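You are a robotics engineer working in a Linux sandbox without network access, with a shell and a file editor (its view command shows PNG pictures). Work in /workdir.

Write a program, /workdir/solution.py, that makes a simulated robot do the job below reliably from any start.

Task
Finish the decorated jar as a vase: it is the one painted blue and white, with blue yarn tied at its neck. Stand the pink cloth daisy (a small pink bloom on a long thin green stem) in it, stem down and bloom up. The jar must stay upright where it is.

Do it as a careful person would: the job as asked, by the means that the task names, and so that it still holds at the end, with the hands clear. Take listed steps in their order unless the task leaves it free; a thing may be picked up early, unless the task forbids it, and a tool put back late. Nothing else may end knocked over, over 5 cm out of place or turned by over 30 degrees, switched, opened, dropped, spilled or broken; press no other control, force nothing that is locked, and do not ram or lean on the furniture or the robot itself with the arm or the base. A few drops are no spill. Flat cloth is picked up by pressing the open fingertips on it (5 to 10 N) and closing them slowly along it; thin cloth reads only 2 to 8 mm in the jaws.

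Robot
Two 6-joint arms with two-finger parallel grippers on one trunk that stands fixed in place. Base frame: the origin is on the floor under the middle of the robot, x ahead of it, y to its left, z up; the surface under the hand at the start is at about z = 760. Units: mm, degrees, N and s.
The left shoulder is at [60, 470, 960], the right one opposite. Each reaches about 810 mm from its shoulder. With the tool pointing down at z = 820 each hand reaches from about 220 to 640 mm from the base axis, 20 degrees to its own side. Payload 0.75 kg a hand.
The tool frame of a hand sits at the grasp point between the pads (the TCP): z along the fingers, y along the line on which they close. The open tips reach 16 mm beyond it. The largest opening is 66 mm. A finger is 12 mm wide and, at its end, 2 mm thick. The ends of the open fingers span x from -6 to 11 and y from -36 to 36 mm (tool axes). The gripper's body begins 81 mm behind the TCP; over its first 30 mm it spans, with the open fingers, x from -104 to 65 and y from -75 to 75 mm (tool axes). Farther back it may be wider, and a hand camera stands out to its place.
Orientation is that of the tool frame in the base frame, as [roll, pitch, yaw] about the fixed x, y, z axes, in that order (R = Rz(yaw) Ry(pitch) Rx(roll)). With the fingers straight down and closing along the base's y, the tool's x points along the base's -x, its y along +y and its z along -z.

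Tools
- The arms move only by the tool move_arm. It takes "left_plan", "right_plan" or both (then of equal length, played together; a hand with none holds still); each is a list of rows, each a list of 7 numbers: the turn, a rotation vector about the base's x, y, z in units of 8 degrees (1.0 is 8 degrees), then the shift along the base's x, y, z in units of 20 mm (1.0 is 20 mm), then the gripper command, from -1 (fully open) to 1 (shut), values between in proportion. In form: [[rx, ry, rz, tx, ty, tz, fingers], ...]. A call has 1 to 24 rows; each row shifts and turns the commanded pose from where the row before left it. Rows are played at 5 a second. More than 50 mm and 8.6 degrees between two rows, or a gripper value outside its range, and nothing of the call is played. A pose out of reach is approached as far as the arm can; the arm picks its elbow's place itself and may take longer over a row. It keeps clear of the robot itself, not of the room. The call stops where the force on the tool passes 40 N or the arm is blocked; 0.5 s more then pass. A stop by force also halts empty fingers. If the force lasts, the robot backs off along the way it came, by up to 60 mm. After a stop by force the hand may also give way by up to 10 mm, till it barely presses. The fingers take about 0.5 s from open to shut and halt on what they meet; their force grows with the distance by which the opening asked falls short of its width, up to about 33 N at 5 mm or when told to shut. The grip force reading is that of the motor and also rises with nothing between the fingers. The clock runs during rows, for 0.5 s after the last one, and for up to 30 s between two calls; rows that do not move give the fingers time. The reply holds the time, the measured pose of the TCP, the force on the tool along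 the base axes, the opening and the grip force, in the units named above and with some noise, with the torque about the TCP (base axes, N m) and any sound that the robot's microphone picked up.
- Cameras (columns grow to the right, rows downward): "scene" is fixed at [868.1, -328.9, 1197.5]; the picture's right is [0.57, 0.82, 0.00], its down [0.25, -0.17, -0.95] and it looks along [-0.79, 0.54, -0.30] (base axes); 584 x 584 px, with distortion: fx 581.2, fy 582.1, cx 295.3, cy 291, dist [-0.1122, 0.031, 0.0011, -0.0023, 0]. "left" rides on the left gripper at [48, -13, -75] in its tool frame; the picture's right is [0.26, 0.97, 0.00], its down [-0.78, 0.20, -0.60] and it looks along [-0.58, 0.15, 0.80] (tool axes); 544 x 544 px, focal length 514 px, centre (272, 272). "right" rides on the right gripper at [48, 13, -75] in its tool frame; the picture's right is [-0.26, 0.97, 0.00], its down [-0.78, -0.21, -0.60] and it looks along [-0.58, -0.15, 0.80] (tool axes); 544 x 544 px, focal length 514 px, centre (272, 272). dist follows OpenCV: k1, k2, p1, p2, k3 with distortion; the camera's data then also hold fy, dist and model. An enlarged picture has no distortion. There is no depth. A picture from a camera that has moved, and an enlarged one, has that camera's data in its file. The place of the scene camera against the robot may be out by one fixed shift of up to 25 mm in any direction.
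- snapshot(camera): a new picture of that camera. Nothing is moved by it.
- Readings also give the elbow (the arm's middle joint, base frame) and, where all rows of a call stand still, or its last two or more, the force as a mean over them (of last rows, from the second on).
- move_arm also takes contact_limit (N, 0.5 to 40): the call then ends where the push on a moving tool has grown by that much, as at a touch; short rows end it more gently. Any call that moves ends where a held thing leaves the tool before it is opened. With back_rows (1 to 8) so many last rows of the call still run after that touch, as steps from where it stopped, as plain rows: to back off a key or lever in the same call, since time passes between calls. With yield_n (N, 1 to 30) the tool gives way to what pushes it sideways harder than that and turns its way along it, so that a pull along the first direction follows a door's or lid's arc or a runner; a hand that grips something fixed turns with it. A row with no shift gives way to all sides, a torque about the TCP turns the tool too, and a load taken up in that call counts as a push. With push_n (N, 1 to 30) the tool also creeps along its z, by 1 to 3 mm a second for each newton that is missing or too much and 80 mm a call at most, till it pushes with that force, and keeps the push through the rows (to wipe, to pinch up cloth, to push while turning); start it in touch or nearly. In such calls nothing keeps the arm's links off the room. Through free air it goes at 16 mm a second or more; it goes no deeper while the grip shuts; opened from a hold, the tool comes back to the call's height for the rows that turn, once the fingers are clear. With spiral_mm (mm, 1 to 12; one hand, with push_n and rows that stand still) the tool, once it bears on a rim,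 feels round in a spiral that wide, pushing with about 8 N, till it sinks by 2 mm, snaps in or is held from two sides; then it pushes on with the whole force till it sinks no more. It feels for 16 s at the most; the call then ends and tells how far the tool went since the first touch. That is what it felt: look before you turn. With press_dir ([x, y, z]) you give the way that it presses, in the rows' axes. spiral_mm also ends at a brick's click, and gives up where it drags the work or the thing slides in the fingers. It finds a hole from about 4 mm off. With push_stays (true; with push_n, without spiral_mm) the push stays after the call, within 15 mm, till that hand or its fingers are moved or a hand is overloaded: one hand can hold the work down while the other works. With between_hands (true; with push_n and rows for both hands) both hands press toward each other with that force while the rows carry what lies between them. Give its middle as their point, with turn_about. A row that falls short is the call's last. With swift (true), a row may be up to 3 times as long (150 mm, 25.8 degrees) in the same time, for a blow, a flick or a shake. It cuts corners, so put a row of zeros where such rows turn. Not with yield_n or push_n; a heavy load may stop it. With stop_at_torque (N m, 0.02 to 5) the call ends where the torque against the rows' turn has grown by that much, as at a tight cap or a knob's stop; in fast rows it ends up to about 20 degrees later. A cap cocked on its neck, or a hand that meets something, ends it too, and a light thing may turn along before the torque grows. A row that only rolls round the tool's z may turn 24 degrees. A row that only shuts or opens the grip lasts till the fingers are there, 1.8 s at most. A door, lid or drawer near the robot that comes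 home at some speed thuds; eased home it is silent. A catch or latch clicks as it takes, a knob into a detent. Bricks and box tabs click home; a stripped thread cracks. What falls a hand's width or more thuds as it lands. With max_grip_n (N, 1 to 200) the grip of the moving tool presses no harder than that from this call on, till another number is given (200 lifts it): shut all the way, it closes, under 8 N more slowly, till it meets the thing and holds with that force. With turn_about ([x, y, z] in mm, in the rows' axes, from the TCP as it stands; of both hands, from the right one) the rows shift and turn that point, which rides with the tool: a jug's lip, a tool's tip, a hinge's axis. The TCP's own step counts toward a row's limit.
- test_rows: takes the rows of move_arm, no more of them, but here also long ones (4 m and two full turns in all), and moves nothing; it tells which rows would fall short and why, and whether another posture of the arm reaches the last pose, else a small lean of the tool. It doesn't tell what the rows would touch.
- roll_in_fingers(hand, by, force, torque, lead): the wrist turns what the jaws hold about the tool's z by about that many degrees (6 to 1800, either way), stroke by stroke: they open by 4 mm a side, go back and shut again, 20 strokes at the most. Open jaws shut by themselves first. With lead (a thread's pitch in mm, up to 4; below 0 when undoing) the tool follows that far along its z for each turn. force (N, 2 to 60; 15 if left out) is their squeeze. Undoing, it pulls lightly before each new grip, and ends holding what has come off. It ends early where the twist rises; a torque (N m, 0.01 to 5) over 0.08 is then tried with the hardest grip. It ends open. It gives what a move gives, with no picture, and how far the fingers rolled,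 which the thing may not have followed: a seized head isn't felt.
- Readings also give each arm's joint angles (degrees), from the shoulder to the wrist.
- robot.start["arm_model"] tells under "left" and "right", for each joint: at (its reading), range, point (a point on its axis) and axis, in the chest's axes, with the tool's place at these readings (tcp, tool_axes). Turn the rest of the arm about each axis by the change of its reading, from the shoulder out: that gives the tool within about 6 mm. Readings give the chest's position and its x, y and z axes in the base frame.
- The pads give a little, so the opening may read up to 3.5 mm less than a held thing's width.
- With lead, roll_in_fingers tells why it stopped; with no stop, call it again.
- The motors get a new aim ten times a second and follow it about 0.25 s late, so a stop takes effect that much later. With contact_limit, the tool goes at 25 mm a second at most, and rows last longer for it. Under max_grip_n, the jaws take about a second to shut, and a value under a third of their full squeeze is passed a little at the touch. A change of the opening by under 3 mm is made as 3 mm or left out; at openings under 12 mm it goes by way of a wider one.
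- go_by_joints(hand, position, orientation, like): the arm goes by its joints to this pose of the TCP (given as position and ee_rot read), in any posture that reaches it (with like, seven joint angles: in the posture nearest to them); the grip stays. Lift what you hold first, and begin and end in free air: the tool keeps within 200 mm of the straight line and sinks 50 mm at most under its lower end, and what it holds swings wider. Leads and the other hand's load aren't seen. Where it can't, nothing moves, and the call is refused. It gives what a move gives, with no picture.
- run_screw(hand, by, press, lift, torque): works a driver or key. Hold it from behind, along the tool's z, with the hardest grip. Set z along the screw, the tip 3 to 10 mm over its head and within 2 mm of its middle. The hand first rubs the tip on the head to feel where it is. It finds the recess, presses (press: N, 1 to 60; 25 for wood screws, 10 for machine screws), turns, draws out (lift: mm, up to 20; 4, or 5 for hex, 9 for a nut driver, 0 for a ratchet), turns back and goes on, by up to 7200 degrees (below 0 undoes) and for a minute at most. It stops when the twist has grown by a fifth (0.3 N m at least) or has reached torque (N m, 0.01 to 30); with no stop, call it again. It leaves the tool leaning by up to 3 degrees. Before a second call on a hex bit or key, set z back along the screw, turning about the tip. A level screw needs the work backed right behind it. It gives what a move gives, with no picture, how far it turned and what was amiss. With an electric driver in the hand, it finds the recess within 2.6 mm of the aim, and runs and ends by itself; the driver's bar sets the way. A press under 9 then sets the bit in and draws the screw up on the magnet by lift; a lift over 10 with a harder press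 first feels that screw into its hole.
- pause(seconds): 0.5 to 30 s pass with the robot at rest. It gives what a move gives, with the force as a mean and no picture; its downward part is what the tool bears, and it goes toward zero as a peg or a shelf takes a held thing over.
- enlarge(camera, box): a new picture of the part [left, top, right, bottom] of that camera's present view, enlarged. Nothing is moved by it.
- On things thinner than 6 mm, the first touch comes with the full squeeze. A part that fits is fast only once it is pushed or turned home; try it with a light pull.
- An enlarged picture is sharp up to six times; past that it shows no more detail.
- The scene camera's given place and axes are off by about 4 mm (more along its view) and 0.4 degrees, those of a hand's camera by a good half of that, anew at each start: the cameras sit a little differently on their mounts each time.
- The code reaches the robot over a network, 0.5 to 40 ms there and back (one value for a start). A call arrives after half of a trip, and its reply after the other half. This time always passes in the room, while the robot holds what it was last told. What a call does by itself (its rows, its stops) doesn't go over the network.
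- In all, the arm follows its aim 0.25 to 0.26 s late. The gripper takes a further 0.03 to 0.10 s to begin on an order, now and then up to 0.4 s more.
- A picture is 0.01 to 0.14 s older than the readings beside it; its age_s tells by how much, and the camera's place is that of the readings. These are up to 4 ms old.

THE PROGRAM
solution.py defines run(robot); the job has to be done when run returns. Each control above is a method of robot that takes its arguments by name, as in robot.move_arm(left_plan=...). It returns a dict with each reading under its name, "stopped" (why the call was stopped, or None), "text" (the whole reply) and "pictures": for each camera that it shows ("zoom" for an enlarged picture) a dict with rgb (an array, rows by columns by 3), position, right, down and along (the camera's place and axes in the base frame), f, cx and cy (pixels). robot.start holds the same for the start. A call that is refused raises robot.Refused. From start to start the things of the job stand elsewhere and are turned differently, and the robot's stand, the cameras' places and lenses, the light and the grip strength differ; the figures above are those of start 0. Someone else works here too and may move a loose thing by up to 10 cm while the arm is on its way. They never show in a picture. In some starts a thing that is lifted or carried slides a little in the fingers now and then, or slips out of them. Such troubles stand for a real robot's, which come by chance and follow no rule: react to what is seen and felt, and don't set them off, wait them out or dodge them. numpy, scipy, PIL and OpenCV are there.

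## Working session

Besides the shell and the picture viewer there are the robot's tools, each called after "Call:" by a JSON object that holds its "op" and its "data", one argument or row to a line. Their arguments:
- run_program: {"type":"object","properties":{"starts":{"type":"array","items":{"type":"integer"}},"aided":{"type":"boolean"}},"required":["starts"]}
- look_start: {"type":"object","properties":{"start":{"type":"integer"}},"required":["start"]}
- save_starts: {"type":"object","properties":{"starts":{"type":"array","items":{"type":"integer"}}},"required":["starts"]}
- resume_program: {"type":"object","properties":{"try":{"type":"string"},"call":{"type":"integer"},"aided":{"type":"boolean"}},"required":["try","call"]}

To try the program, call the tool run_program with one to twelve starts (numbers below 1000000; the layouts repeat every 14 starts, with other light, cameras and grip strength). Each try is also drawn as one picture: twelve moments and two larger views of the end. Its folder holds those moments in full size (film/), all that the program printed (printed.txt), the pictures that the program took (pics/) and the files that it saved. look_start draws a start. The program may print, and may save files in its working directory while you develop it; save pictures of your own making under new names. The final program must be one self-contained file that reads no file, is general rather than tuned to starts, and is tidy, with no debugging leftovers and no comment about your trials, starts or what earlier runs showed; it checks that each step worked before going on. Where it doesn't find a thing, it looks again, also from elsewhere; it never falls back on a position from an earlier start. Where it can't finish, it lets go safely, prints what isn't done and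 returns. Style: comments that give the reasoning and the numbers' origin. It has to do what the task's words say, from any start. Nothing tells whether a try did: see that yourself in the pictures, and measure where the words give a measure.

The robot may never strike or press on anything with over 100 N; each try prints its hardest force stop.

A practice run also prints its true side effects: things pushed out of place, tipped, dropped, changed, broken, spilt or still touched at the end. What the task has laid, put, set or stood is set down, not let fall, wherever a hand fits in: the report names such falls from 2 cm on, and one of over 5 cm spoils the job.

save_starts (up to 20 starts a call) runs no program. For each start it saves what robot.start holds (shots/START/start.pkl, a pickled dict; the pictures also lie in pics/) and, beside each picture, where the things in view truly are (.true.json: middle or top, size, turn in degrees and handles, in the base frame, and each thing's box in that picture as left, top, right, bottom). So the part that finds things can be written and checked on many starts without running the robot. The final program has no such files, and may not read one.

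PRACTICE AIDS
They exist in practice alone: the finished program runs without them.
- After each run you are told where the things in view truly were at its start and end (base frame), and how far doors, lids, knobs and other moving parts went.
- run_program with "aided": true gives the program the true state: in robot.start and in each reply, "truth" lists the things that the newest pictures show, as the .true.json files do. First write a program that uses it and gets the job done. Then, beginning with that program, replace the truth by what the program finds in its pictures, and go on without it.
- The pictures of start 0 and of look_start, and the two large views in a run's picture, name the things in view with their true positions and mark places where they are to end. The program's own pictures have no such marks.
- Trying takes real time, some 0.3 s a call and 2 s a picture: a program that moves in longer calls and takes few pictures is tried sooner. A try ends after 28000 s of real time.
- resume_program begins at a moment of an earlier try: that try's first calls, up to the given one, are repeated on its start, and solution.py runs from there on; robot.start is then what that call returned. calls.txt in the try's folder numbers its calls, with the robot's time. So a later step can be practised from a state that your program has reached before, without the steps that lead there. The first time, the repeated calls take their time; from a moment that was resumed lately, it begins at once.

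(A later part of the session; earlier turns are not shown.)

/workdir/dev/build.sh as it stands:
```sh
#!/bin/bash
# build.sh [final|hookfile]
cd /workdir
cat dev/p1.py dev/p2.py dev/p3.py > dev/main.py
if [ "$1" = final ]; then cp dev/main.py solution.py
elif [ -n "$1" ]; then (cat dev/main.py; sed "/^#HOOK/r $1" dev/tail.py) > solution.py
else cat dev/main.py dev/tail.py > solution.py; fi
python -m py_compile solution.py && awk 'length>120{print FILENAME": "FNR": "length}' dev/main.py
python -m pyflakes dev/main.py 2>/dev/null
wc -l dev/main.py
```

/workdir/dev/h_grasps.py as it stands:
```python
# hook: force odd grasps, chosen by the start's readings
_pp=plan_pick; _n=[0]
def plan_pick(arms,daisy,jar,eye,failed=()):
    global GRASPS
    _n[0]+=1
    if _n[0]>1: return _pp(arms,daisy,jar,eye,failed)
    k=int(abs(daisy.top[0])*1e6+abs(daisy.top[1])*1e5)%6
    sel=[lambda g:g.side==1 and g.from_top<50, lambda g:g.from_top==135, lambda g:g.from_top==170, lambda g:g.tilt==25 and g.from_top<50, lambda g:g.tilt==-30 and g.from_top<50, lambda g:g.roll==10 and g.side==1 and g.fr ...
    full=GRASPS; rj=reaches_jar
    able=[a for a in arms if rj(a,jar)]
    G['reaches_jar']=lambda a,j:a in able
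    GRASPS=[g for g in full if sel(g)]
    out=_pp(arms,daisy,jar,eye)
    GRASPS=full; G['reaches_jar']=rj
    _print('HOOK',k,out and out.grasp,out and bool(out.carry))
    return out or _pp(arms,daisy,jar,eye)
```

Call:
{"op": "run_program", "data": {
  "starts": [0,1,2,3,4,5,6,7,8,9,10,11],
  "aided": true
}}

```text
start 0: the program ran to its end; ended at 83 s after 97 calls; force stops 0; side effects: none; picture: runs/033_start0/film.png
truly, at the start (base frame, mm): cloth daisy middle [455.0, 115.0, 781.0], turned 91.0 degrees; leaf-patterned jar middle [405.0, -64.0, 827.0], turned -32.0 degrees; banding wheel head middle [630.0, 320.0, 814.0], turned to -0.0 degrees (shut 0.0, open 360.0); square glass jar middle [565.0, 495.0, 822.0], turned -90.0 degrees; banding wheel middle [630.0, 320.0, 781.0], turned -90.0 degrees
truly, at the end (base frame, mm): cloth daisy middle [404.0, -68.0, 869.0], turned -12.0 degrees; leaf-patterned jar middle [405.0, -64.0, 827.0], turned -32.0 degrees
truly, parts that move: banding wheel head turns from 0 (shut) to 360 (open) degrees: -0 at the start, -0 to -0 on the way, -0 at the end
HOOK early 70
Trouble: the daisy is no longer where it was seen
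The daisy stands in the jar.
cpu 9

start 1: the program ran to its end; ended at 89 s after 104 calls; force stops 0; side effects: none; picture: runs/033_start1/film.png
truly, at the start (base frame, mm): cloth daisy middle [404.0, 233.0, 781.0], turned -93.0 degrees; leaf-patterned jar middle [536.0, -87.0, 827.0], turned 67.0 degrees; banding wheel head middle [630.0, 320.0, 814.0], turned to -0.0 degrees (shut 0.0, open 360.0)
truly, at the end (base frame, mm): cloth daisy middle [531.0, -90.0, 868.0], turned -60.0 degrees; leaf-patterned jar middle [536.0, -87.0, 827.0], turned 67.0 degrees; length of yarn middle [592.0, -238.0, 767.0]; banding wheel head middle [630.0, 320.0, 814.0], turned to -0.0 degrees (shut 0.0, open 360.0)
truly, parts that move: banding wheel head turns from 0 (shut) to 360 (open) degrees: -0 at the start, -0 to -0 on the way, -0 at the end; white tea light button slides from 0 (shut) to 2 (open) mm: -0 at the start, -0 to -0 on the way, -0 at the end
HOOK early -55
Trouble: the daisy is no longer where it was seen
The daisy stands in the jar.
cpu 9

start 2: the program ran to its end; ended at 83 s after 99 calls; force stops 0; side effects: none; picture: runs/033_start2/film.png
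truly, at the start (base frame, mm): cloth daisy middle [216.0, -702.0, 781.0], turned -162.0 degrees; leaf-patterned jar middle [34.0, -927.0, 827.0], turned 44.0 degrees
truly, at the end (base frame, mm): cloth daisy middle [31.0, -924.0, 869.0], turned -153.0 degrees; leaf-patterned jar middle [34.0, -927.0, 827.0], turned 44.0 degrees; length of yarn middle [27.0, -1088.0, 767.0]; banding wheel head middle [420.0, -1030.0, 814.0], turned to -0.0 degrees (shut 0.0, open 360.0); banding wheel middle [420.0, -1030.0, 781.0], turned -180.0 degrees; blue paint pot lid middle [345.0, -1205.0, 818.0], turned -170.0 degrees
truly, parts that move: banding wheel head turns from 0 (shut) to 360 (open) degrees: -0 at the start, -0 to -0 on the way, -0 at the end
HOOK early -55
Trouble: the daisy is no longer where it was seen
The daisy stands in the jar.
cpu 11

start 3: the program ran to its end; ended at 80 s after 89 calls; force stops 0; side effects: none; picture: runs/033_start3/film.png
truly, at the start (base frame, mm): cloth daisy middle [390.0, 196.0, 780.0], turned -137.0 degrees; leaf-patterned jar middle [545.0, 79.0, 827.0], turned 99.0 degrees; length of yarn middle [465.0, 102.0, 767.0]
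truly, at the end (base frame, mm): cloth daisy middle [543.0, 77.0, 869.0], turned -78.0 degrees; leaf-patterned jar middle [545.0, 79.0, 827.0], turned 99.0 degrees; length of yarn middle [465.0, 102.0, 767.0]; banding wheel head middle [630.0, 520.0, 814.0], turned to -0.0 degrees (shut 0.0, open 360.0)
truly, parts that move: banding wheel head turns from 0 (shut) to 360 (open) degrees: -0 at the start, -0 to -0 on the way, -0 at the end
HOOK early -55
Trouble: the daisy is no longer where it was seen
The daisy stands in the jar.
cpu 10

start 4: the program ran to its end; ended at 74 s after 88 calls; force stops 0; side effects: none; picture: runs/033_start4/film.png
truly, at the start (base frame, mm): cloth daisy middle [406.0, 242.0, 781.0], turned -35.0 degrees; leaf-patterned jar middle [411.0, -44.0, 827.0], turned 176.0 degrees; length of yarn middle [536.0, 58.0, 767.0]
truly, at the end (base frame, mm): cloth daisy middle [411.0, -46.0, 869.0], turned -94.0 degrees; leaf-patterned jar middle [411.0, -44.0, 827.0], turned 176.0 degrees; length of yarn middle [536.0, 58.0, 767.0]
truly, parts that move: banding wheel head turns from 0 (shut) to 360 (open) degrees: -0 at the start, -0 to -0 on the way, -0 at the end
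HOOK early 70
The daisy stands in the jar.
cpu 6

start 5: the program ran to its end; ended at 157 s after 179 calls; force stops 0; side effects: none; picture: runs/033_start5/film.png
truly, at the start (base frame, mm): cloth daisy middle [377.0, 164.0, 781.0], turned -150.0 degrees; leaf-patterned jar middle [488.0, -59.0, 827.0], turned -97.0 degrees; length of yarn middle [396.0, 74.0, 752.0]; banding wheel head middle [630.0, 320.0, 814.0], turned to -0.0 degrees (shut 0.0, open 360.0)
truly, at the end (base frame, mm): cloth daisy middle [511.0, -58.0, 861.0], turned -35.0 degrees; leaf-patterned jar middle [490.0, -61.0, 827.0], turned -98.0 degrees; length of yarn middle [396.0, 73.0, 752.0]
truly, parts that move: banding wheel head turns from 0 (shut) to 360 (open) degrees: -0 at the start, -0 to -0 on the way, -0 at the end
HOOK late 95
Trouble: the bloom is not seen over the fingers
Trouble: the bloom is not seen over the fingers
Trouble: the bloom is not seen over the fingers
The daisy stands in the jar.
cpu 16

start 6: the program ran to its end; ended at 90 s after 107 calls; force stops 0; side effects: none; picture: runs/033_start6/film.png
truly, at the start (base frame, mm): cloth daisy middle [498.0, 105.0, 781.0], turned 75.0 degrees; leaf-patterned jar middle [458.0, -85.0, 827.0], turned 63.0 degrees
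truly, at the end (base frame, mm): cloth daisy middle [455.0, -91.0, 870.0], turned -28.0 degrees; leaf-patterned jar middle [458.0, -85.0, 827.0], turned 63.0 degrees; length of yarn middle [488.0, -241.0, 708.0]
truly, parts that move: banding wheel head turns from 0 (shut) to 360 (open) degrees: -0 at the start, -0 to -0 on the way, -0 at the end
HOOK early 70
Trouble: the daisy is no longer where it was seen
The daisy stands in the jar.
cpu 10

start 7: the program ran to its end; ended at 88 s after 103 calls; force stops 0; side effects: none; picture: runs/033_start7/film.png
truly, at the start (base frame, mm): cloth daisy middle [419.0, 75.0, 781.0], turned 98.0 degrees; leaf-patterned jar middle [443.0, -114.0, 827.0], turned 1.0 degrees; length of yarn middle [327.0, -226.0, 767.0]
truly, at the end (base frame, mm): cloth daisy middle [444.0, -110.0, 869.0], turned -18.0 degrees; leaf-patterned jar middle [443.0, -114.0, 827.0], turned 1.0 degrees; length of yarn middle [327.0, -226.0, 767.0]
truly, parts that move: banding wheel head turns from 0 (shut) to 360 (open) degrees: -0 at the start, -0 to -0 on the way, -0 at the end
HOOK early -55
Trouble: the daisy is no longer where it was seen
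The daisy stands in the jar.
cpu 10

start 8: the program ran to its end; ended at 77 s after 103 calls; force stops 0; side effects: none; picture: runs/033_start8/film.png
truly, at the start (base frame, mm): cloth daisy middle [459.0, 78.0, 781.0], turned 7.0 degrees; leaf-patterned jar middle [489.0, -51.0, 827.0], turned 152.0 degrees
truly, at the end (base frame, mm): cloth daisy middle [489.0, -57.0, 869.0], turned -27.0 degrees; leaf-patterned jar middle [489.0, -51.0, 827.0], turned 152.0 degrees; length of yarn middle [618.0, -169.0, 768.0]
truly, parts that move: banding wheel head turns from 0 (shut) to 360 (open) degrees: -0 at the start, -0 to -0 on the way, -0 at the end
HOOK early 70
Trouble: the daisy is no longer where it was seen
The daisy stands in the jar.
cpu 10

start 9: the program ran to its end; ended at 91 s after 101 calls; force stops 0; side effects: none; picture: runs/033_start9/film.png
truly, at the start (base frame, mm): cloth daisy middle [333.0, 88.0, 781.0], turned -72.0 degrees; leaf-patterned jar middle [460.0, -29.0, 827.0], turned -79.0 degrees; length of yarn middle [328.0, 66.0, 764.0]
truly, at the end (base frame, mm): cloth daisy middle [461.0, -25.0, 869.0], turned 11.0 degrees; leaf-patterned jar middle [460.0, -29.0, 827.0], turned -79.0 degrees; length of yarn middle [327.0, 66.0, 763.0]
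truly, parts that move: banding wheel head turns from 0 (shut) to 360 (open) degrees: -0 at the start, -0 to -0 on the way, -0 at the end
HOOK early -55
Trouble: the jar is in the hand's way
The daisy stands in the jar.
cpu 11

start 10: the program ran to its end; ended at 156 s after 179 calls; force stops 0; side effects: none; picture: runs/033_start10/film.png
truly, at the start (base frame, mm): cloth daisy middle [370.0, 247.0, 781.0], turned -93.0 degrees; leaf-patterned jar middle [472.0, -84.0, 827.0], turned -82.0 degrees; length of yarn middle [358.0, 28.0, 710.0]
truly, at the end (base frame, mm): cloth daisy middle [474.0, -84.0, 869.0], turned -75.0 degrees; leaf-patterned jar middle [472.0, -84.0, 827.0], turned -82.0 degrees; length of yarn middle [357.0, 28.0, 710.0]
truly, parts that move: banding wheel head turns from 0 (shut) to 360 (open) degrees: -0 at the start, -0 to -0 on the way, -0 at the end
HOOK late 60
Trouble: the bloom is not seen over the fingers
Trouble: the bloom is not seen over the fingers
Trouble: the bloom is not seen over the fingers
The daisy stands in the jar.
cpu 16

start 11: the program ran to its end; ended at 90 s after 107 calls; force stops 0; side effects: none; picture: runs/033_start11/film.png
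truly, at the start (base frame, mm): cloth daisy middle [443.0, 162.0, 781.0], turned -106.0 degrees; leaf-patterned jar middle [503.0, -88.0, 827.0], turned -121.0 degrees; length of yarn middle [468.0, 69.0, 762.0]
truly, at the end (base frame, mm): cloth daisy middle [506.0, -86.0, 869.0], turned -22.0 degrees; leaf-patterned jar middle [503.0, -88.0, 827.0], turned -121.0 degrees; length of yarn middle [468.0, 69.0, 762.0]
truly, parts that move: banding wheel head turns from 0 (shut) to 360 (open) degrees: -0 at the start, -0 to -0 on the way, -0 at the end
HOOK early 70
Trouble: the daisy is no longer where it was seen
The daisy stands in the jar.
cpu 10
```

```bash
cd /workdir && grep -v "look \[" runs/033_start4/say.txt | cut -c1-200 | sed -n 8,45p; echo ------; grep -v "traces\|look \[" runs/033_start5/say.txt | cut -c1-200 | sed -n 12,140p
```

```text
[6 2s] plan (25, 'left', (32, -1, 5, 0), 260) cpu 0.1 
[7 6s] aim right True [ 92.9 -11.5  99.8 -26.7  84.2  59.3] 
[14 10s]     traces ['l'] [('l', 42, 63)] spread 0 
[14 10s]     traces ['s', 'r'] [('s', 173, 189)] spread 0 
[14 10s]     bloom 0.78 slid -1.7 
[14 10s]   lying moved [ 1.9 -0.4 -0.6] height [16.7  2. ] 
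[16 15s]     settle left [-0.7 -0.8  1.3] calls 2 
[20 16s]     traces ['l'] [('l', 29, 48)] spread 0 
[20 16s]     traces ['s'] [('s', 131, 189)] spread 0 
[20 16s]     bloom 0.21 slid 29.8 
[20 16s]   lying moved [ 36.5 -21.7  -0.2] height [10.9 -1.2] 
[22 19s]     settle left [0.  0.1 0.1] calls 2 
[26 20s]     traces ['l'] [('l', 24, 44)] spread 0 
[26 20s]     traces ['s'] [('s', 115, 189)] spread 0 
[26 20s]     bloom 0.74 slid 23.6 
[26 20s]   lying moved [ 20.9 -14.9   1.3] height [12.2  0.1] 
[27 21s]     settle left [-0.  -0.2  0.9] calls 1 
[31 22s]     traces ['l'] [('l', 37, 44)] spread 0 
[31 22s]     traces ['s'] [('s', 101, 189)] spread 0 
[31 22s]     bloom 0.73 slid 16.5 
[31 22s]   lying moved [-0.4 -2.5  2.7] height [14.9  0.2] 
[35 26s]     settle left [0.9 0.1 0.6] calls 4 
[36 28s] fingers 0.4 gap 20.1 at [473.6 198.6 801.6] 
[40 32s]     settle left [ 1.9 -1.   1.6] calls 4 
[41 34s] fingers 1.0 gap 1.6 at [473.1 200.  783.9] 
[46 38s]     bloom 0.0 slid 0.0 
[46 38s] holds True gap 1.6 calls 0 
[51 48s] holds True gap 1.6 calls 0 
[56 49s]     traces ['s', 'r'] [('s', 153, 160), ('r', 145, 160)] spread 69 
[56 49s]     bloom 0.67 slid -5.7 
[56 49s]   held tip [ -9.5  -8.9 202.9] moved [[ -7.5  -9.7  -5.5]  [-14.3  -1.1  -5.3]] tilt 3.1 swing 3 rimgap 32 
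[60 54s]     settle left [-0.7  0.1  3.3] calls 4 
[60 54s] holds True gap 1.6 calls 0 
[65 54s]     traces ['s', 'r'] [('s', 160, 160), ('r', 154, 160)] spread 71 
[65 54s]     bloom 0.61 slid 1.3 
[65 54s]   held tip [ -1.2   2.4 158. ] moved [[-1.7 -1.1  1.3]  [-0.8  1.3  1.3]] tilt 0.9 swing 3 rimgap 31 
[67 58s]     settle left [ 0.6 -0.7  2.5] calls 2 
[67 58s] holds True gap 1.6 calls 0 
------
[16 16s]     bloom 0.68 slid -4.2 
[16 16s]   lying moved [-1.1  1.7 -0.7] height [16.1  0.7] 
[17 19s]     settle left [-1.1 -1.  -0.8] calls 1 
[21 20s]     bloom 0.63 slid -1.0 
[21 20s]   lying moved [ 0.4 -0.2 -0.2] height [15.9  0.7] 
[23 24s]     settle left [-1.2  0.5  0.6] calls 2 
[27 26s]     settle left [-0.7 -0.3  0.3] calls 1 
[28 28s] fingers 0.4 gap 20.0 at [388.4 171.4 789.1] 
[32 31s]     settle left [-1.5 -0.  -1.7] calls 4 
[33 34s] fingers 1.0 gap 1.3 at [388.5 170.5 775.1] 
[38 38s]     bloom 0.0 slid 0.0 
[38 38s] holds True gap 1.3 calls 0 
[43 46s] holds True gap 1.3 calls 0 
[48 47s]     bloom 0.0 slid 0.0 
[48 47s]   held tip [  0.6  11.7 207.4] moved [[ 5.7 12.2  0.1]  [-3.7 12.4  0.3]] tilt 3.1 swing 2 rimgap 34 
[52 52s]     settle left [0.4 0.7 2. ] calls 4 
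[52 52s] holds True gap 1.3 calls 0 
[57 53s]     bloom 0.0 slid 0.0 
[57 53s]   held tip [  3.9  -3.2 158. ] moved [[-3.4 -0.7 -0.1]  [ 4.8 -2.   0. ]] tilt 2.1 swing 0 rimgap 35 
[57 53s] PRINT Trouble: the bloom is not seen over the fingers 
[57 53s] holds True gap 1.3 calls 0 
[62 61s] holds True gap 1.3 calls 0 
[67 62s]     bloom 0.0 slid 0.0 
[67 62s]   held tip [ -2.2   2.  200.9] moved [[ 7.2 -2.2 -0.4]  [-6.9  0.3 -0.1]] tilt 3.3 swing 4 rimgap 30 
[68 64s]     settle left [-0.4 -0.2 -0.5] calls 1 
[68 64s] holds True gap 1.3 calls 0 
[73 65s]     bloom 0.0 slid 0.0 
[73 65s]   held tip [  1.3   1.4 160.5] moved [[ 1.7  2.5 -0. ]  [ 0.8  1.4 -0. ]] tilt 0.4 swing 4 rimgap 30 
[73 65s] PRINT Trouble: the bloom is not seen over the fingers 
[73 65s] holds True gap 1.3 calls 0 
[77 68s] holds True gap 1.3 calls 0 
[82 69s]     bloom 0.0 slid 0.0 
[82 69s]   held tip [ -2.6  -3.3 169.7] moved [[-3.7  0.8  0. ]  [-0.8 -2.2 -0.1]] tilt 0.8 swing 3 rimgap 32 
[83 70s]     settle left [ 0.7  1.2 -0.2] calls 1 
[83 70s] holds True gap 1.3 calls 0 
[88 72s]     bloom 0.0 slid 0.0 
[88 72s]   held tip [ -3.5  -3.  160.2] moved [[ 2.4  2.2 -0.1]  [-1.7 -1.5 -0. ]] tilt 1.7 swing 4 rimgap 31 
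[88 72s] PRINT Trouble: the bloom is not seen over the fingers 
[88 72s] holds True gap 1.3 calls 0 
[91 73s] plan (50, 'left', (32, -1, -5, 0), 330) cpu 0.3 
[96 81s] holds True gap 1.3 calls 0 
[99 86s]     settle left [-0.5  0.3  2.9] calls 3 
[101 90s] fingers -0.3 gap 42.4 at [378.9  58.  793.4] 
[102 92s] PUT DOWN 
[107 93s]     bloom 0.39 slid -0.3 
[107 93s]    resting scene 0 [[ 585.3 -996.7  779.5]  [ 630.7 -787.3  761.7]] 
[108 93s]     bloom 0.27 slid -12.9 
[108 93s]    resting scene 1 [[ 510.1 -721.1  778.4]  [ 544.7 -932.6  760.6]] 
[109 93s]     bloom 0.66 slid 4.4 
[109 93s]    resting scene 114 [[482.1   4.5 779.9]  [297.2 112.8 762.1]] 
[109 93s]     bloom 0.67 slid 0.0 
[109 93s]    resting left 121 [[478.5   2.6 779.5]  [294.1 111.6 761.7]] 
[110 93s]     bloom 0.55 slid 0.5 
[110 93s]    resting right 120 [[479.4   2.  779.5]  [293.7 108.8 761.7]] 
[110 93s] spot [[478.5   2.6 779.5]  [294.1 111.6 761.7]] 
[110 93s] plan (168, 'left', (32, 1, -15, -10), 330) cpu 0.2 
[111 96s] aim right True [ 93.3   8.   77.3 -31.3  94.7  73.5] 
[119 106s]     bloom 0.66 slid -1.3 
[119 106s]   lying moved [ 2.3  0.2 -0.7] height [16.1  0.3] 
[121 110s]     settle left [-0.7 -0.4 -0.4] calls 2 
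[125 111s]     bloom 0.66 slid -2.1 
[125 111s]   lying moved [ 0.1 -0.1 -0.5] height [15.7  0.3] 
[127 114s]     settle left [0.9 0.6 1.3] calls 2 
[131 115s]     bloom 0.66 slid -2.6 
[131 115s]   lying moved [ 0.3 -0.3 -0.7] height [15.   0.2] 
[132 116s]     settle left [ 0.3 -0.5  1.6] calls 1 
[133 119s] fingers 0.4 gap 19.5 at [452.4  19.1 790.8] 
[134 120s]     settle left [ 0.1 -1.  -0.4] calls 1 
[135 123s] fingers 1.0 gap 1.6 at [454.1  17.6 777.9] 
[141 126s]     bloom 0.0 slid 0.0 
[141 126s] holds True gap 1.6 calls 0 
[146 134s] holds True gap 1.3 calls 0 
[151 135s]     bloom 0.52 slid -15.0 
[151 135s]   held tip [ 16.1  -0.2 207.8] moved [[ -0.3   4.4 -15. ]  [  2.8   6.6 -14.9]] tilt 3.1 swing 1 rimgap 13 
[152 137s]     settle left [-0.2  0.3 -0.8] calls 1 
[152 137s] holds True gap 1.3 calls 0 
[157 138s]     bloom 0.43 slid -0.5 
[157 138s]   held tip [ -1.5  -1.  160.3] moved [[ 1.2  2.  -0.5]  [-1.2 -0.7 -0.5]] tilt 1.0 swing 0 rimgap 13 
[158 140s]     settle left [ 1.2 -0.4  0.9] calls 1 
[158 140s] holds True gap 1.3 calls 0 
[163 142s]     bloom 0.51 slid 0.5 
[163 142s]   held tip [  0.    1.2 109.7] moved [[ 0.2 -1.   0.5]  [ 1.4  0.9  0.5]] tilt 0.5 swing 1 rimgap 13 
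[164 144s]     settle left [ 2.   1.  -1.3] calls 1 
[164 144s] holds True gap 1.3 calls 0 
[169 145s]     bloom 0.53 slid -0.8 
[169 145s]   held tip [ 0.1 -1.3 55.5] moved [[-1.9  0.5 -0.8]  [ 2.9 -0.8 -0.8]] tilt 1.1 swing 2 rimgap 15 
[172 150s] fingers -1.0 gap 66.0 at [493.  -64.8 957.5] 
[179 157s]     stands_in True [ 56.  -22.4 197.5] 
[179 157s] stands True 
[179 157s] PRINT The daisy stands in the jar. 
```

```bash
cd /workdir && dev/build.sh dev/h_grasps.py
```

```text
1455 dev/main.py
```

Call:
{"op": "run_program", "data": {
  "starts": [14,15,16,17,18,19,20,21,22,23,26,27],
  "aided": true
}}

```text
start 14: the program ran to its end; ended at 73 s after 82 calls; force stops 0; side effects: none; picture: runs/034_start14/film.png
truly, at the start (base frame, mm): cloth daisy middle [455.0, 115.0, 781.0], turned 91.0 degrees; leaf-patterned jar middle [405.0, -64.0, 827.0], turned -32.0 degrees; banding wheel head middle [630.0, 320.0, 814.0], turned to -0.0 degrees (shut 0.0, open 360.0)
truly, at the end (base frame, mm): cloth daisy middle [404.0, -68.0, 869.0], turned -17.0 degrees; leaf-patterned jar middle [405.0, -64.0, 827.0], turned -32.0 degrees; length of yarn middle [231.0, -3.0, 614.0]
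truly, parts that move: banding wheel head turns from 0 (shut) to 360 (open) degrees: -0 at the start, -0 to -0 on the way, -0 at the end
HOOK 5 Grasp(from_top=32, side=1, tilt=5, roll=10) True
The daisy stands in the jar.
cpu 7

start 15: the program ran to its end; ended at 66 s after 78 calls; force stops 0; side effects: none; picture: runs/034_start15/film.png
truly, at the start (base frame, mm): cloth daisy middle [405.0, 232.0, 781.0], turned -93.0 degrees; leaf-patterned jar middle [536.0, -87.0, 827.0], turned 67.0 degrees; banding wheel head middle [630.0, 320.0, 814.0], turned to -0.0 degrees (shut 0.0, open 360.0)
truly, at the end (base frame, mm): cloth daisy middle [539.0, -85.0, 868.0], turned -67.0 degrees; leaf-patterned jar middle [536.0, -87.0, 827.0], turned 67.0 degrees; length of yarn middle [592.0, -238.0, 767.0]; banding wheel head middle [630.0, 320.0, 814.0], turned to -0.0 degrees (shut 0.0, open 360.0); banding wheel middle [630.0, 320.0, 781.0], turned -90.0 degrees
truly, parts that move: banding wheel head turns from 0 (shut) to 360 (open) degrees: -0 at the start, -0 to -0 on the way, -0 at the end; white tea light button slides from 0 (shut) to 2 (open) mm: -0 at the start, -0 to -0 on the way, -0 at the end
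HOOK 0 Grasp(from_top=32, side=1, tilt=5, roll=0) True
The daisy stands in the jar.
cpu 6

start 16: the program ran to its end; ended at 117 s after 124 calls; force stops 0; side effects: none; picture: runs/034_start16/film.png
truly, at the start (base frame, mm): cloth daisy middle [216.0, -702.0, 781.0], turned -162.0 degrees; leaf-patterned jar middle [34.0, -927.0, 827.0], turned 44.0 degrees
truly, at the end (base frame, mm): cloth daisy middle [33.0, -927.0, 869.0], turned -168.0 degrees; leaf-patterned jar middle [34.0, -927.0, 827.0], turned 44.0 degrees; length of yarn middle [27.0, -1088.0, 767.0]; banding wheel head middle [420.0, -1030.0, 814.0], turned to -0.0 degrees (shut 0.0, open 360.0); banding wheel middle [420.0, -1030.0, 781.0], turned -180.0 degrees
truly, parts that move: banding wheel head turns from 0 (shut) to 360 (open) degrees: -0 at the start, -0 to -0 on the way, -0 at the end
HOOK 2 Grasp(from_top=170, side=-1, tilt=5, roll=0) False
The daisy stands in the jar.
cpu 11

start 17: the program ran to its end; ended at 63 s after 84 calls; force stops 0; side effects: none; picture: runs/034_start17/film.png
truly, at the start (base frame, mm): cloth daisy middle [390.0, 196.0, 780.0], turned -137.0 degrees; leaf-patterned jar middle [545.0, 79.0, 827.0], turned 99.0 degrees; length of yarn middle [465.0, 102.0, 767.0]
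truly, at the end (base frame, mm): cloth daisy middle [541.0, 75.0, 869.0], turned -65.0 degrees; leaf-patterned jar middle [545.0, 79.0, 827.0], turned 99.0 degrees; length of yarn middle [465.0, 102.0, 767.0]; banding wheel head middle [630.0, 520.0, 814.0], turned to -0.0 degrees (shut 0.0, open 360.0); blue paint pot lid middle [805.0, 445.0, 818.0], turned -80.0 degrees
truly, parts that move: banding wheel head turns from 0 (shut) to 360 (open) degrees: -0 at the start, -0 to -0 on the way, -0 at the end
HOOK 0 Grasp(from_top=32, side=1, tilt=5, roll=0) True
The daisy stands in the jar.
cpu 8

start 18: the program ran to its end; ended at 70 s after 79 calls; force stops 0; side effects: none; picture: runs/034_start18/film.png
truly, at the start (base frame, mm): cloth daisy middle [406.0, 242.0, 781.0], turned -35.0 degrees; leaf-patterned jar middle [411.0, -44.0, 827.0], turned 176.0 degrees; length of yarn middle [536.0, 58.0, 767.0]
truly, at the end (base frame, mm): cloth daisy middle [412.0, -46.0, 869.0], turned -87.0 degrees; leaf-patterned jar middle [411.0, -44.0, 827.0], turned 176.0 degrees; length of yarn middle [536.0, 58.0, 767.0]
truly, parts that move: banding wheel head turns from 0 (shut) to 360 (open) degrees: -0 at the start, -0 to -0 on the way, -0 at the end
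HOOK 0 Grasp(from_top=32, side=1, tilt=-5, roll=-10) True
The daisy stands in the jar.
cpu 6

start 19: the program ran to its end; ended at 130 s after 149 calls; force stops 0; side effects: none; picture: runs/034_start19/film.png
truly, at the start (base frame, mm): cloth daisy middle [377.0, 164.0, 781.0], turned -150.0 degrees; leaf-patterned jar middle [488.0, -59.0, 827.0], turned -97.0 degrees; length of yarn middle [396.0, 74.0, 752.0]; banding wheel head middle [630.0, 320.0, 814.0], turned to -0.0 degrees (shut 0.0, open 360.0)
truly, at the end (base frame, mm): cloth daisy middle [502.0, -71.0, 863.0], turned -97.0 degrees; leaf-patterned jar middle [488.0, -59.0, 827.0], turned -97.0 degrees; length of yarn middle [396.0, 74.0, 752.0]; banding wheel head middle [630.0, 320.0, 814.0], turned to -0.0 degrees (shut 0.0, open 360.0)
truly, parts that move: banding wheel head turns from 0 (shut) to 360 (open) degrees: -0 at the start, -0 to -0 on the way, -0 at the end
HOOK 4 Grasp(from_top=32, side=-1, tilt=-30, roll=0) False
The daisy stands in the jar.
cpu 17

start 20: the program ran to its end; ended at 129 s after 144 calls; force stops 0; side effects: none; picture: runs/034_start20/film.png
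truly, at the start (base frame, mm): cloth daisy middle [498.0, 105.0, 781.0], turned 75.0 degrees; leaf-patterned jar middle [458.0, -85.0, 827.0], turned 63.0 degrees
truly, at the end (base frame, mm): cloth daisy middle [467.0, -108.0, 861.0], turned -27.0 degrees; leaf-patterned jar middle [458.0, -85.0, 827.0], turned 63.0 degrees; length of yarn middle [486.0, -242.0, 707.0]
truly, parts that move: banding wheel head turns from 0 (shut) to 360 (open) degrees: -0 at the start, -0 to -0 on the way, -0 at the end
HOOK 1 Grasp(from_top=135, side=-1, tilt=15, roll=0) False
The daisy stands in the jar.
cpu 12

start 21: the program ran to its end; ended at 67 s after 80 calls; force stops 0; side effects: none; picture: runs/034_start21/film.png
truly, at the start (base frame, mm): cloth daisy middle [419.0, 76.0, 781.0], turned 98.0 degrees; leaf-patterned jar middle [443.0, -114.0, 827.0], turned 1.0 degrees; length of yarn middle [327.0, -226.0, 767.0]
truly, at the end (base frame, mm): cloth daisy middle [443.0, -111.0, 869.0], turned -31.0 degrees; leaf-patterned jar middle [443.0, -114.0, 827.0], turned 1.0 degrees; length of yarn middle [327.0, -226.0, 767.0]
truly, parts that move: banding wheel head turns from 0 (shut) to 360 (open) degrees: -0 at the start, -0 to -0 on the way, -0 at the end
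HOOK 5 Grasp(from_top=32, side=1, tilt=5, roll=10) True
The daisy stands in the jar.
cpu 8

start 22: the program ran to its end; ended at 65 s after 83 calls; force stops 0; side effects: none; picture: runs/034_start22/film.png
truly, at the start (base frame, mm): cloth daisy middle [459.0, 78.0, 781.0], turned 7.0 degrees; leaf-patterned jar middle [489.0, -51.0, 827.0], turned 152.0 degrees
truly, at the end (base frame, mm): cloth daisy middle [488.0, -56.0, 869.0], turned -31.0 degrees; leaf-patterned jar middle [489.0, -51.0, 827.0], turned 152.0 degrees; length of yarn middle [618.0, -169.0, 768.0]
truly, parts that move: banding wheel head turns from 0 (shut) to 360 (open) degrees: -0 at the start, -0 to -0 on the way, -0 at the end
HOOK 5 None None
The daisy stands in the jar.
cpu 8

start 23: the program ran to its end; ended at 72 s after 91 calls; force stops 0; side effects: none; picture: runs/034_start23/film.png
truly, at the start (base frame, mm): cloth daisy middle [333.0, 88.0, 781.0], turned -72.0 degrees; leaf-patterned jar middle [460.0, -29.0, 827.0], turned -79.0 degrees; length of yarn middle [325.0, 66.0, 763.0]; banding wheel head middle [630.0, 320.0, 814.0], turned to -0.0 degrees (shut 0.0, open 360.0)
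truly, at the end (base frame, mm): cloth daisy middle [456.0, -29.0, 869.0], turned -89.0 degrees; leaf-patterned jar middle [460.0, -29.0, 827.0], turned -79.0 degrees; length of yarn middle [325.0, 66.0, 763.0]; banding wheel head middle [630.0, 320.0, 814.0], turned to -0.0 degrees (shut 0.0, open 360.0); banding wheel middle [630.0, 320.0, 781.0], turned -90.0 degrees
truly, parts that move: banding wheel head turns from 0 (shut) to 360 (open) degrees: -0 at the start, -0 to -0 on the way, -0 at the end
HOOK 3 None None
The daisy stands in the jar.
cpu 9

start 26: the program ran to its end; ended at 126 s after 151 calls; force stops 0; side effects: none; picture: runs/034_start26/film.png
truly, at the start (base frame, mm): cloth daisy middle [361.0, 141.0, 775.0], turned -168.0 degrees; leaf-patterned jar middle [468.0, -86.0, 827.0], turned -109.0 degrees; length of yarn middle [401.0, 55.0, 732.0]
truly, at the end (base frame, mm): cloth daisy middle [458.0, -96.0, 864.0], turned -66.0 degrees; leaf-patterned jar middle [468.0, -86.0, 827.0], turned -109.0 degrees; length of yarn middle [401.0, 55.0, 732.0]; banding wheel head middle [680.0, 270.0, 814.0], turned to -0.0 degrees (shut 0.0, open 360.0); banding wheel middle [680.0, 270.0, 781.0], turned -90.0 degrees
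truly, parts that move: banding wheel head turns from 0 (shut) to 360 (open) degrees: -0 at the start, -0 to -0 on the way, -0 at the end
HOOK 5 Grasp(from_top=32, side=1, tilt=5, roll=10) True
Trouble: the left arm stopped in row 8 (left hand): the held thing left the tool; the commanded pose is now the measured one
Trouble: the daisy has left the fingers
The daisy stands in the jar.
cpu 13

start 27: the program ran to its end; ended at 134 s after 137 calls; force stops 0; side effects: none; picture: runs/034_start27/film.png
truly, at the start (base frame, mm): cloth daisy middle [427.0, -12.0, 781.0], turned 146.0 degrees; leaf-patterned jar middle [479.0, -318.0, 827.0], turned 106.0 degrees; banding wheel head middle [630.0, 120.0, 814.0], turned to -0.0 degrees (shut 0.0, open 360.0)
truly, at the end (base frame, mm): cloth daisy middle [474.0, -298.0, 859.0], turned 85.0 degrees; leaf-patterned jar middle [479.0, -318.0, 827.0], turned 106.0 degrees; length of yarn middle [618.0, -401.0, 767.0]
truly, parts that move: banding wheel head turns from 0 (shut) to 360 (open) degrees: -0 at the start, -0 to -0 on the way, -0 at the end
HOOK 1 Grasp(from_top=135, side=-1, tilt=25, roll=0) False
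The daisy stands in the jar.
cpu 13
```

```bash
cd /workdir && dev/build.sh final && cmp solution.py dev/main.py && diff dev/final_028.py solution.py
```

```text
1455 dev/main.py
1190c1190,1191
<         look allows for the error of a far view and needs the bloom as well; later the hand may hide that.
---
>         look allows for the error of a far view. A shift along the stem shows only in the bloom, so that is needed as
>         well, unless the hand has come so low that its picture ends short of it.
1202c1203
<             if fit > 0.2 or not first:
---
>             if fit > 0.2 or not (first or own.shows(rod.top)):
1326c1327,1328
<         two sides and the jar as well. The others only follow the part that is still above the rim. Returns the Rod.
---
>         two sides and the jar as well. The others only follow the part that is still above the rim.
>         Returns the Rod, and whether its bloom was seen.
1349c1351
<         return rod
---
>         return rod, fit > 0.15
1375c1377
<             rod = self.measure(thorough=True)
---
>             rod, bloom_seen = self.measure(thorough=True)
1377a1380,1381
>                 if not bloom_seen:  # The tip's height is reckoned from it; a wrong one would let the daisy fall.
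>                     raise Trouble("the bloom is not seen over the fingers")
1389c1393
<                 in_mouth = self.measure(thorough=False).at_height(TABLE_Z + JAR_HEIGHT)
---
>                 in_mouth = self.measure(thorough=False)[0].at_height(TABLE_Z + JAR_HEIGHT)
```

Call:
{"op": "run_program", "data": {
  "starts": [516,517,518,519,520,521,522,523,524,525,526,527]
}}

```text
start 516: the program ran to its end; ended at 76 s after 88 calls; force stops 0; side effects: none; picture: runs/035_start516/film.png
truly, at the start (base frame, mm): cloth daisy middle [361.0, 141.0, 775.0], turned -168.0 degrees; leaf-patterned jar middle [468.0, -87.0, 827.0], turned -109.0 degrees; length of yarn middle [401.0, 55.0, 732.0]
truly, at the end (base frame, mm): cloth daisy middle [474.0, -88.0, 868.0], turned -95.0 degrees; leaf-patterned jar middle [468.0, -87.0, 827.0], turned -109.0 degrees; length of yarn middle [402.0, 54.0, 732.0]; banding wheel head middle [680.0, 270.0, 814.0], turned to -0.0 degrees (shut 0.0, open 360.0)
truly, parts that move: banding wheel head turns from 0 (shut) to 360 (open) degrees: -0 at the start, -0 to -0 on the way, -0 at the end
The daisy stands in the jar.

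start 517: the program ran to its end; ended at 73 s after 81 calls; force stops 0; side effects: none; picture: runs/035_start517/film.png
truly, at the start (base frame, mm): cloth daisy middle [427.0, -12.0, 781.0], turned 146.0 degrees; leaf-patterned jar middle [479.0, -318.0, 827.0], turned 106.0 degrees; square glass jar middle [565.0, 295.0, 822.0], turned -90.0 degrees; paint brush middle [608.0, 436.0, 765.0], turned 0.0 degrees; paint brush middle [602.0, 396.0, 765.0], turned -2.0 degrees; paint brush middle [614.0, 478.0, 765.0], turned 2.0 degrees; length of yarn middle [618.0, -401.0, 767.0]
truly, at the end (base frame, mm): cloth daisy middle [479.0, -318.0, 869.0], turned 90.0 degrees; leaf-patterned jar middle [479.0, -318.0, 827.0], turned 106.0 degrees; length of yarn middle [618.0, -401.0, 767.0]; banding wheel head middle [630.0, 120.0, 814.0], turned to -0.0 degrees (shut 0.0, open 360.0); pearl flower middle [555.0, -744.0, 762.0], turned -90.0 degrees; pearl flower middle [575.0, -744.0, 762.0], turned -5.0 degrees; pearl flower middle [595.0, -744.0, 762.0], turned 80.0 degrees
truly, parts that move: banding wheel head turns from 0 (shut) to 360 (open) degrees: -0 at the start, -0 to -0 on the way, -0 at the end
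The daisy stands in the jar.

start 518: the program ran to its end; ended at 72 s after 78 calls; force stops 0; side effects: none; picture: runs/035_start518/film.png
truly, at the start (base frame, mm): cloth daisy middle [455.0, 115.0, 781.0], turned 91.0 degrees; leaf-patterned jar middle [405.0, -64.0, 827.0], turned -32.0 degrees; banding wheel head middle [630.0, 320.0, 814.0], turned to -0.0 degrees (shut 0.0, open 360.0)
truly, at the end (base frame, mm): cloth daisy middle [405.0, -65.0, 869.0], turned -14.0 degrees; leaf-patterned jar middle [405.0, -64.0, 827.0], turned -32.0 degrees
truly, parts that move: banding wheel head turns from 0 (shut) to 360 (open) degrees: -0 at the start, -0 to -0 on the way, -0 at the end
The daisy stands in the jar.

start 519: the program ran to its end; ended at 76 s after 88 calls; force stops 0; side effects: none; picture: runs/035_start519/film.png
truly, at the start (base frame, mm): cloth daisy middle [405.0, 232.0, 781.0], turned -93.0 degrees; leaf-patterned jar middle [536.0, -87.0, 827.0], turned 67.0 degrees
truly, at the end (base frame, mm): cloth daisy middle [537.0, -107.0, 858.0], turned -76.0 degrees; leaf-patterned jar middle [536.0, -87.0, 827.0], turned 67.0 degrees; length of yarn middle [592.0, -238.0, 767.0]; banding wheel head middle [630.0, 320.0, 814.0], turned to -0.0 degrees (shut 0.0, open 360.0); banding wheel middle [630.0, 320.0, 781.0], turned -90.0 degrees; blue paint pot lid middle [805.0, 245.0, 818.0], turned -80.0 degrees
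truly, parts that move: banding wheel head turns from 0 (shut) to 360 (open) degrees: -0 at the start, -0 to -0 on the way, -0 at the end
Trouble: the daisy is no longer where it was seen
The daisy stands in the jar.

start 520: the program ran to its end; ended at 82 s after 87 calls; force stops 0; side effects: none; picture: runs/035_start520/film.png
truly, at the start (base frame, mm): cloth daisy middle [216.0, -702.0, 781.0], turned -162.0 degrees; leaf-patterned jar middle [34.0, -927.0, 827.0], turned 44.0 degrees
truly, at the end (base frame, mm): cloth daisy middle [31.0, -937.0, 867.0], turned -178.0 degrees; leaf-patterned jar middle [34.0, -927.0, 827.0], turned 44.0 degrees; length of yarn middle [27.0, -1088.0, 767.0]; banding wheel head middle [420.0, -1030.0, 814.0], turned to -0.0 degrees (shut 0.0, open 360.0); banding wheel middle [420.0, -1030.0, 781.0], turned -180.0 degrees
truly, parts that move: banding wheel head turns from 0 (shut) to 360 (open) degrees: -0 at the start, -0 to -0 on the way, -0 at the end
The daisy stands in the jar.

start 521: the program ran to its end; ended at 63 s after 76 calls; force stops 0; side effects: none; picture: runs/035_start521/film.png
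truly, at the start (base frame, mm): cloth daisy middle [390.0, 196.0, 780.0], turned -137.0 degrees; leaf-patterned jar middle [545.0, 79.0, 827.0], turned 99.0 degrees; length of yarn middle [465.0, 102.0, 767.0]; banding wheel head middle [630.0, 520.0, 814.0], turned to -0.0 degrees (shut 0.0, open 360.0)
truly, at the end (base frame, mm): cloth daisy middle [546.0, 77.0, 869.0], turned -81.0 degrees; leaf-patterned jar middle [545.0, 79.0, 827.0], turned 99.0 degrees; length of yarn middle [465.0, 103.0, 767.0]; banding wheel head middle [630.0, 520.0, 814.0], turned to -0.0 degrees (shut 0.0, open 360.0)
truly, parts that move: banding wheel head turns from 0 (shut) to 360 (open) degrees: -0 at the start, -0 to -0 on the way, -0 at the end; white tea light button slides from 0 (shut) to 2 (open) mm: -0 at the start, -0 to -0 on the way, -0 at the end
The daisy stands in the jar.

start 522: the program ran to its end; ended at 67 s after 80 calls; force stops 0; side effects: none; picture: runs/035_start522/film.png
truly, at the start (base frame, mm): cloth daisy middle [406.0, 242.0, 781.0], turned -35.0 degrees; leaf-patterned jar middle [411.0, -44.0, 827.0], turned 176.0 degrees; length of yarn middle [536.0, 59.0, 767.0]
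truly, at the end (base frame, mm): cloth daisy middle [407.0, -46.0, 869.0], turned -87.0 degrees; leaf-patterned jar middle [411.0, -44.0, 827.0], turned 176.0 degrees; length of yarn middle [536.0, 59.0, 767.0]
truly, parts that move: banding wheel head turns from 0 (shut) to 360 (open) degrees: -0 at the start, -0 to -0 on the way, -0 at the end
The daisy stands in the jar.

start 523: the program ran to its end; ended at 73 s after 79 calls; force stops 0; side effects: none; picture: runs/035_start523/film.png
truly, at the start (base frame, mm): cloth daisy middle [377.0, 164.0, 781.0], turned -150.0 degrees; leaf-patterned jar middle [488.0, -59.0, 827.0], turned -97.0 degrees; length of yarn middle [396.0, 74.0, 752.0]
truly, at the end (base frame, mm): cloth daisy middle [491.0, -58.0, 869.0], turned -84.0 degrees; leaf-patterned jar middle [488.0, -59.0, 827.0], turned -97.0 degrees; length of yarn middle [396.0, 74.0, 752.0]; banding wheel head middle [630.0, 320.0, 814.0], turned to -0.0 degrees (shut 0.0, open 360.0); banding wheel middle [630.0, 320.0, 781.0], turned -90.0 degrees
truly, parts that move: banding wheel head turns from 0 (shut) to 360 (open) degrees: -0 at the start, -0 to -0 on the way, -0 at the end
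The daisy stands in the jar.

start 524: the program ran to its end; ended at 81 s after 93 calls; force stops 0; side effects: none; picture: runs/035_start524/film.png
truly, at the start (base frame, mm): cloth daisy middle [498.0, 105.0, 781.0], turned 75.0 degrees; leaf-patterned jar middle [458.0, -85.0, 827.0], turned 63.0 degrees; length of yarn middle [487.0, -241.0, 708.0]
truly, at the end (base frame, mm): cloth daisy middle [460.0, -81.0, 868.0], turned -20.0 degrees; leaf-patterned jar middle [458.0, -85.0, 827.0], turned 63.0 degrees; length of yarn middle [487.0, -241.0, 708.0]
truly, parts that move: banding wheel head turns from 0 (shut) to 360 (open) degrees: -0 at the start, -0 to -0 on the way, -0 at the end
The daisy stands in the jar.

start 525: the program ran to its end; ended at 82 s after 96 calls; force stops 0; side effects: none; picture: runs/035_start525/film.png
truly, at the start (base frame, mm): cloth daisy middle [419.0, 75.0, 781.0], turned 98.0 degrees; leaf-patterned jar middle [443.0, -114.0, 827.0], turned 1.0 degrees; length of yarn middle [327.0, -226.0, 767.0]; banding wheel head middle [630.0, 220.0, 814.0], turned to -0.0 degrees (shut 0.0, open 360.0); square glass jar middle [565.0, 395.0, 822.0], turned -90.0 degrees
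truly, at the end (base frame, mm): cloth daisy middle [441.0, -114.0, 868.0], turned -31.0 degrees; leaf-patterned jar middle [443.0, -114.0, 827.0], turned 1.0 degrees; length of yarn middle [327.0, -226.0, 767.0]
truly, parts that move: banding wheel head turns from 0 (shut) to 360 (open) degrees: -0 at the start, -0 to -0 on the way, -0 at the end
The daisy stands in the jar.

start 526: the program ran to its end; ended at 69 s after 81 calls; force stops 0; side effects: none; picture: runs/035_start526/film.png
truly, at the start (base frame, mm): cloth daisy middle [459.0, 78.0, 781.0], turned 7.0 degrees; leaf-patterned jar middle [489.0, -51.0, 827.0], turned 152.0 degrees
truly, at the end (base frame, mm): cloth daisy middle [490.0, -51.0, 869.0], turned -41.0 degrees; leaf-patterned jar middle [489.0, -51.0, 827.0], turned 152.0 degrees; length of yarn middle [618.0, -169.0, 768.0]
truly, parts that move: banding wheel head turns from 0 (shut) to 360 (open) degrees: -0 at the start, -0 to -0 on the way, -0 at the end
The daisy stands in the jar.

start 527: the program ran to its end; ended at 71 s after 89 calls; force stops 0; side effects: none; picture: runs/035_start527/film.png
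truly, at the start (base frame, mm): cloth daisy middle [333.0, 88.0, 781.0], turned -72.0 degrees; leaf-patterned jar middle [460.0, -29.0, 827.0], turned -79.0 degrees; length of yarn middle [328.0, 66.0, 764.0]; banding wheel head middle [630.0, 320.0, 814.0], turned to -0.0 degrees (shut 0.0, open 360.0)
truly, at the end (base frame, mm): cloth daisy middle [456.0, -31.0, 869.0], turned -66.0 degrees; leaf-patterned jar middle [460.0, -29.0, 827.0], turned -79.0 degrees; length of yarn middle [328.0, 66.0, 764.0]; banding wheel head middle [630.0, 320.0, 814.0], turned to -0.0 degrees (shut 0.0, open 360.0); banding wheel middle [630.0, 320.0, 781.0], turned -90.0 degrees
truly, parts that move: banding wheel head turns from 0 (shut) to 360 (open) degrees: -0 at the start, -0 to -0 on the way, -0 at the end
The daisy stands in the jar.
```

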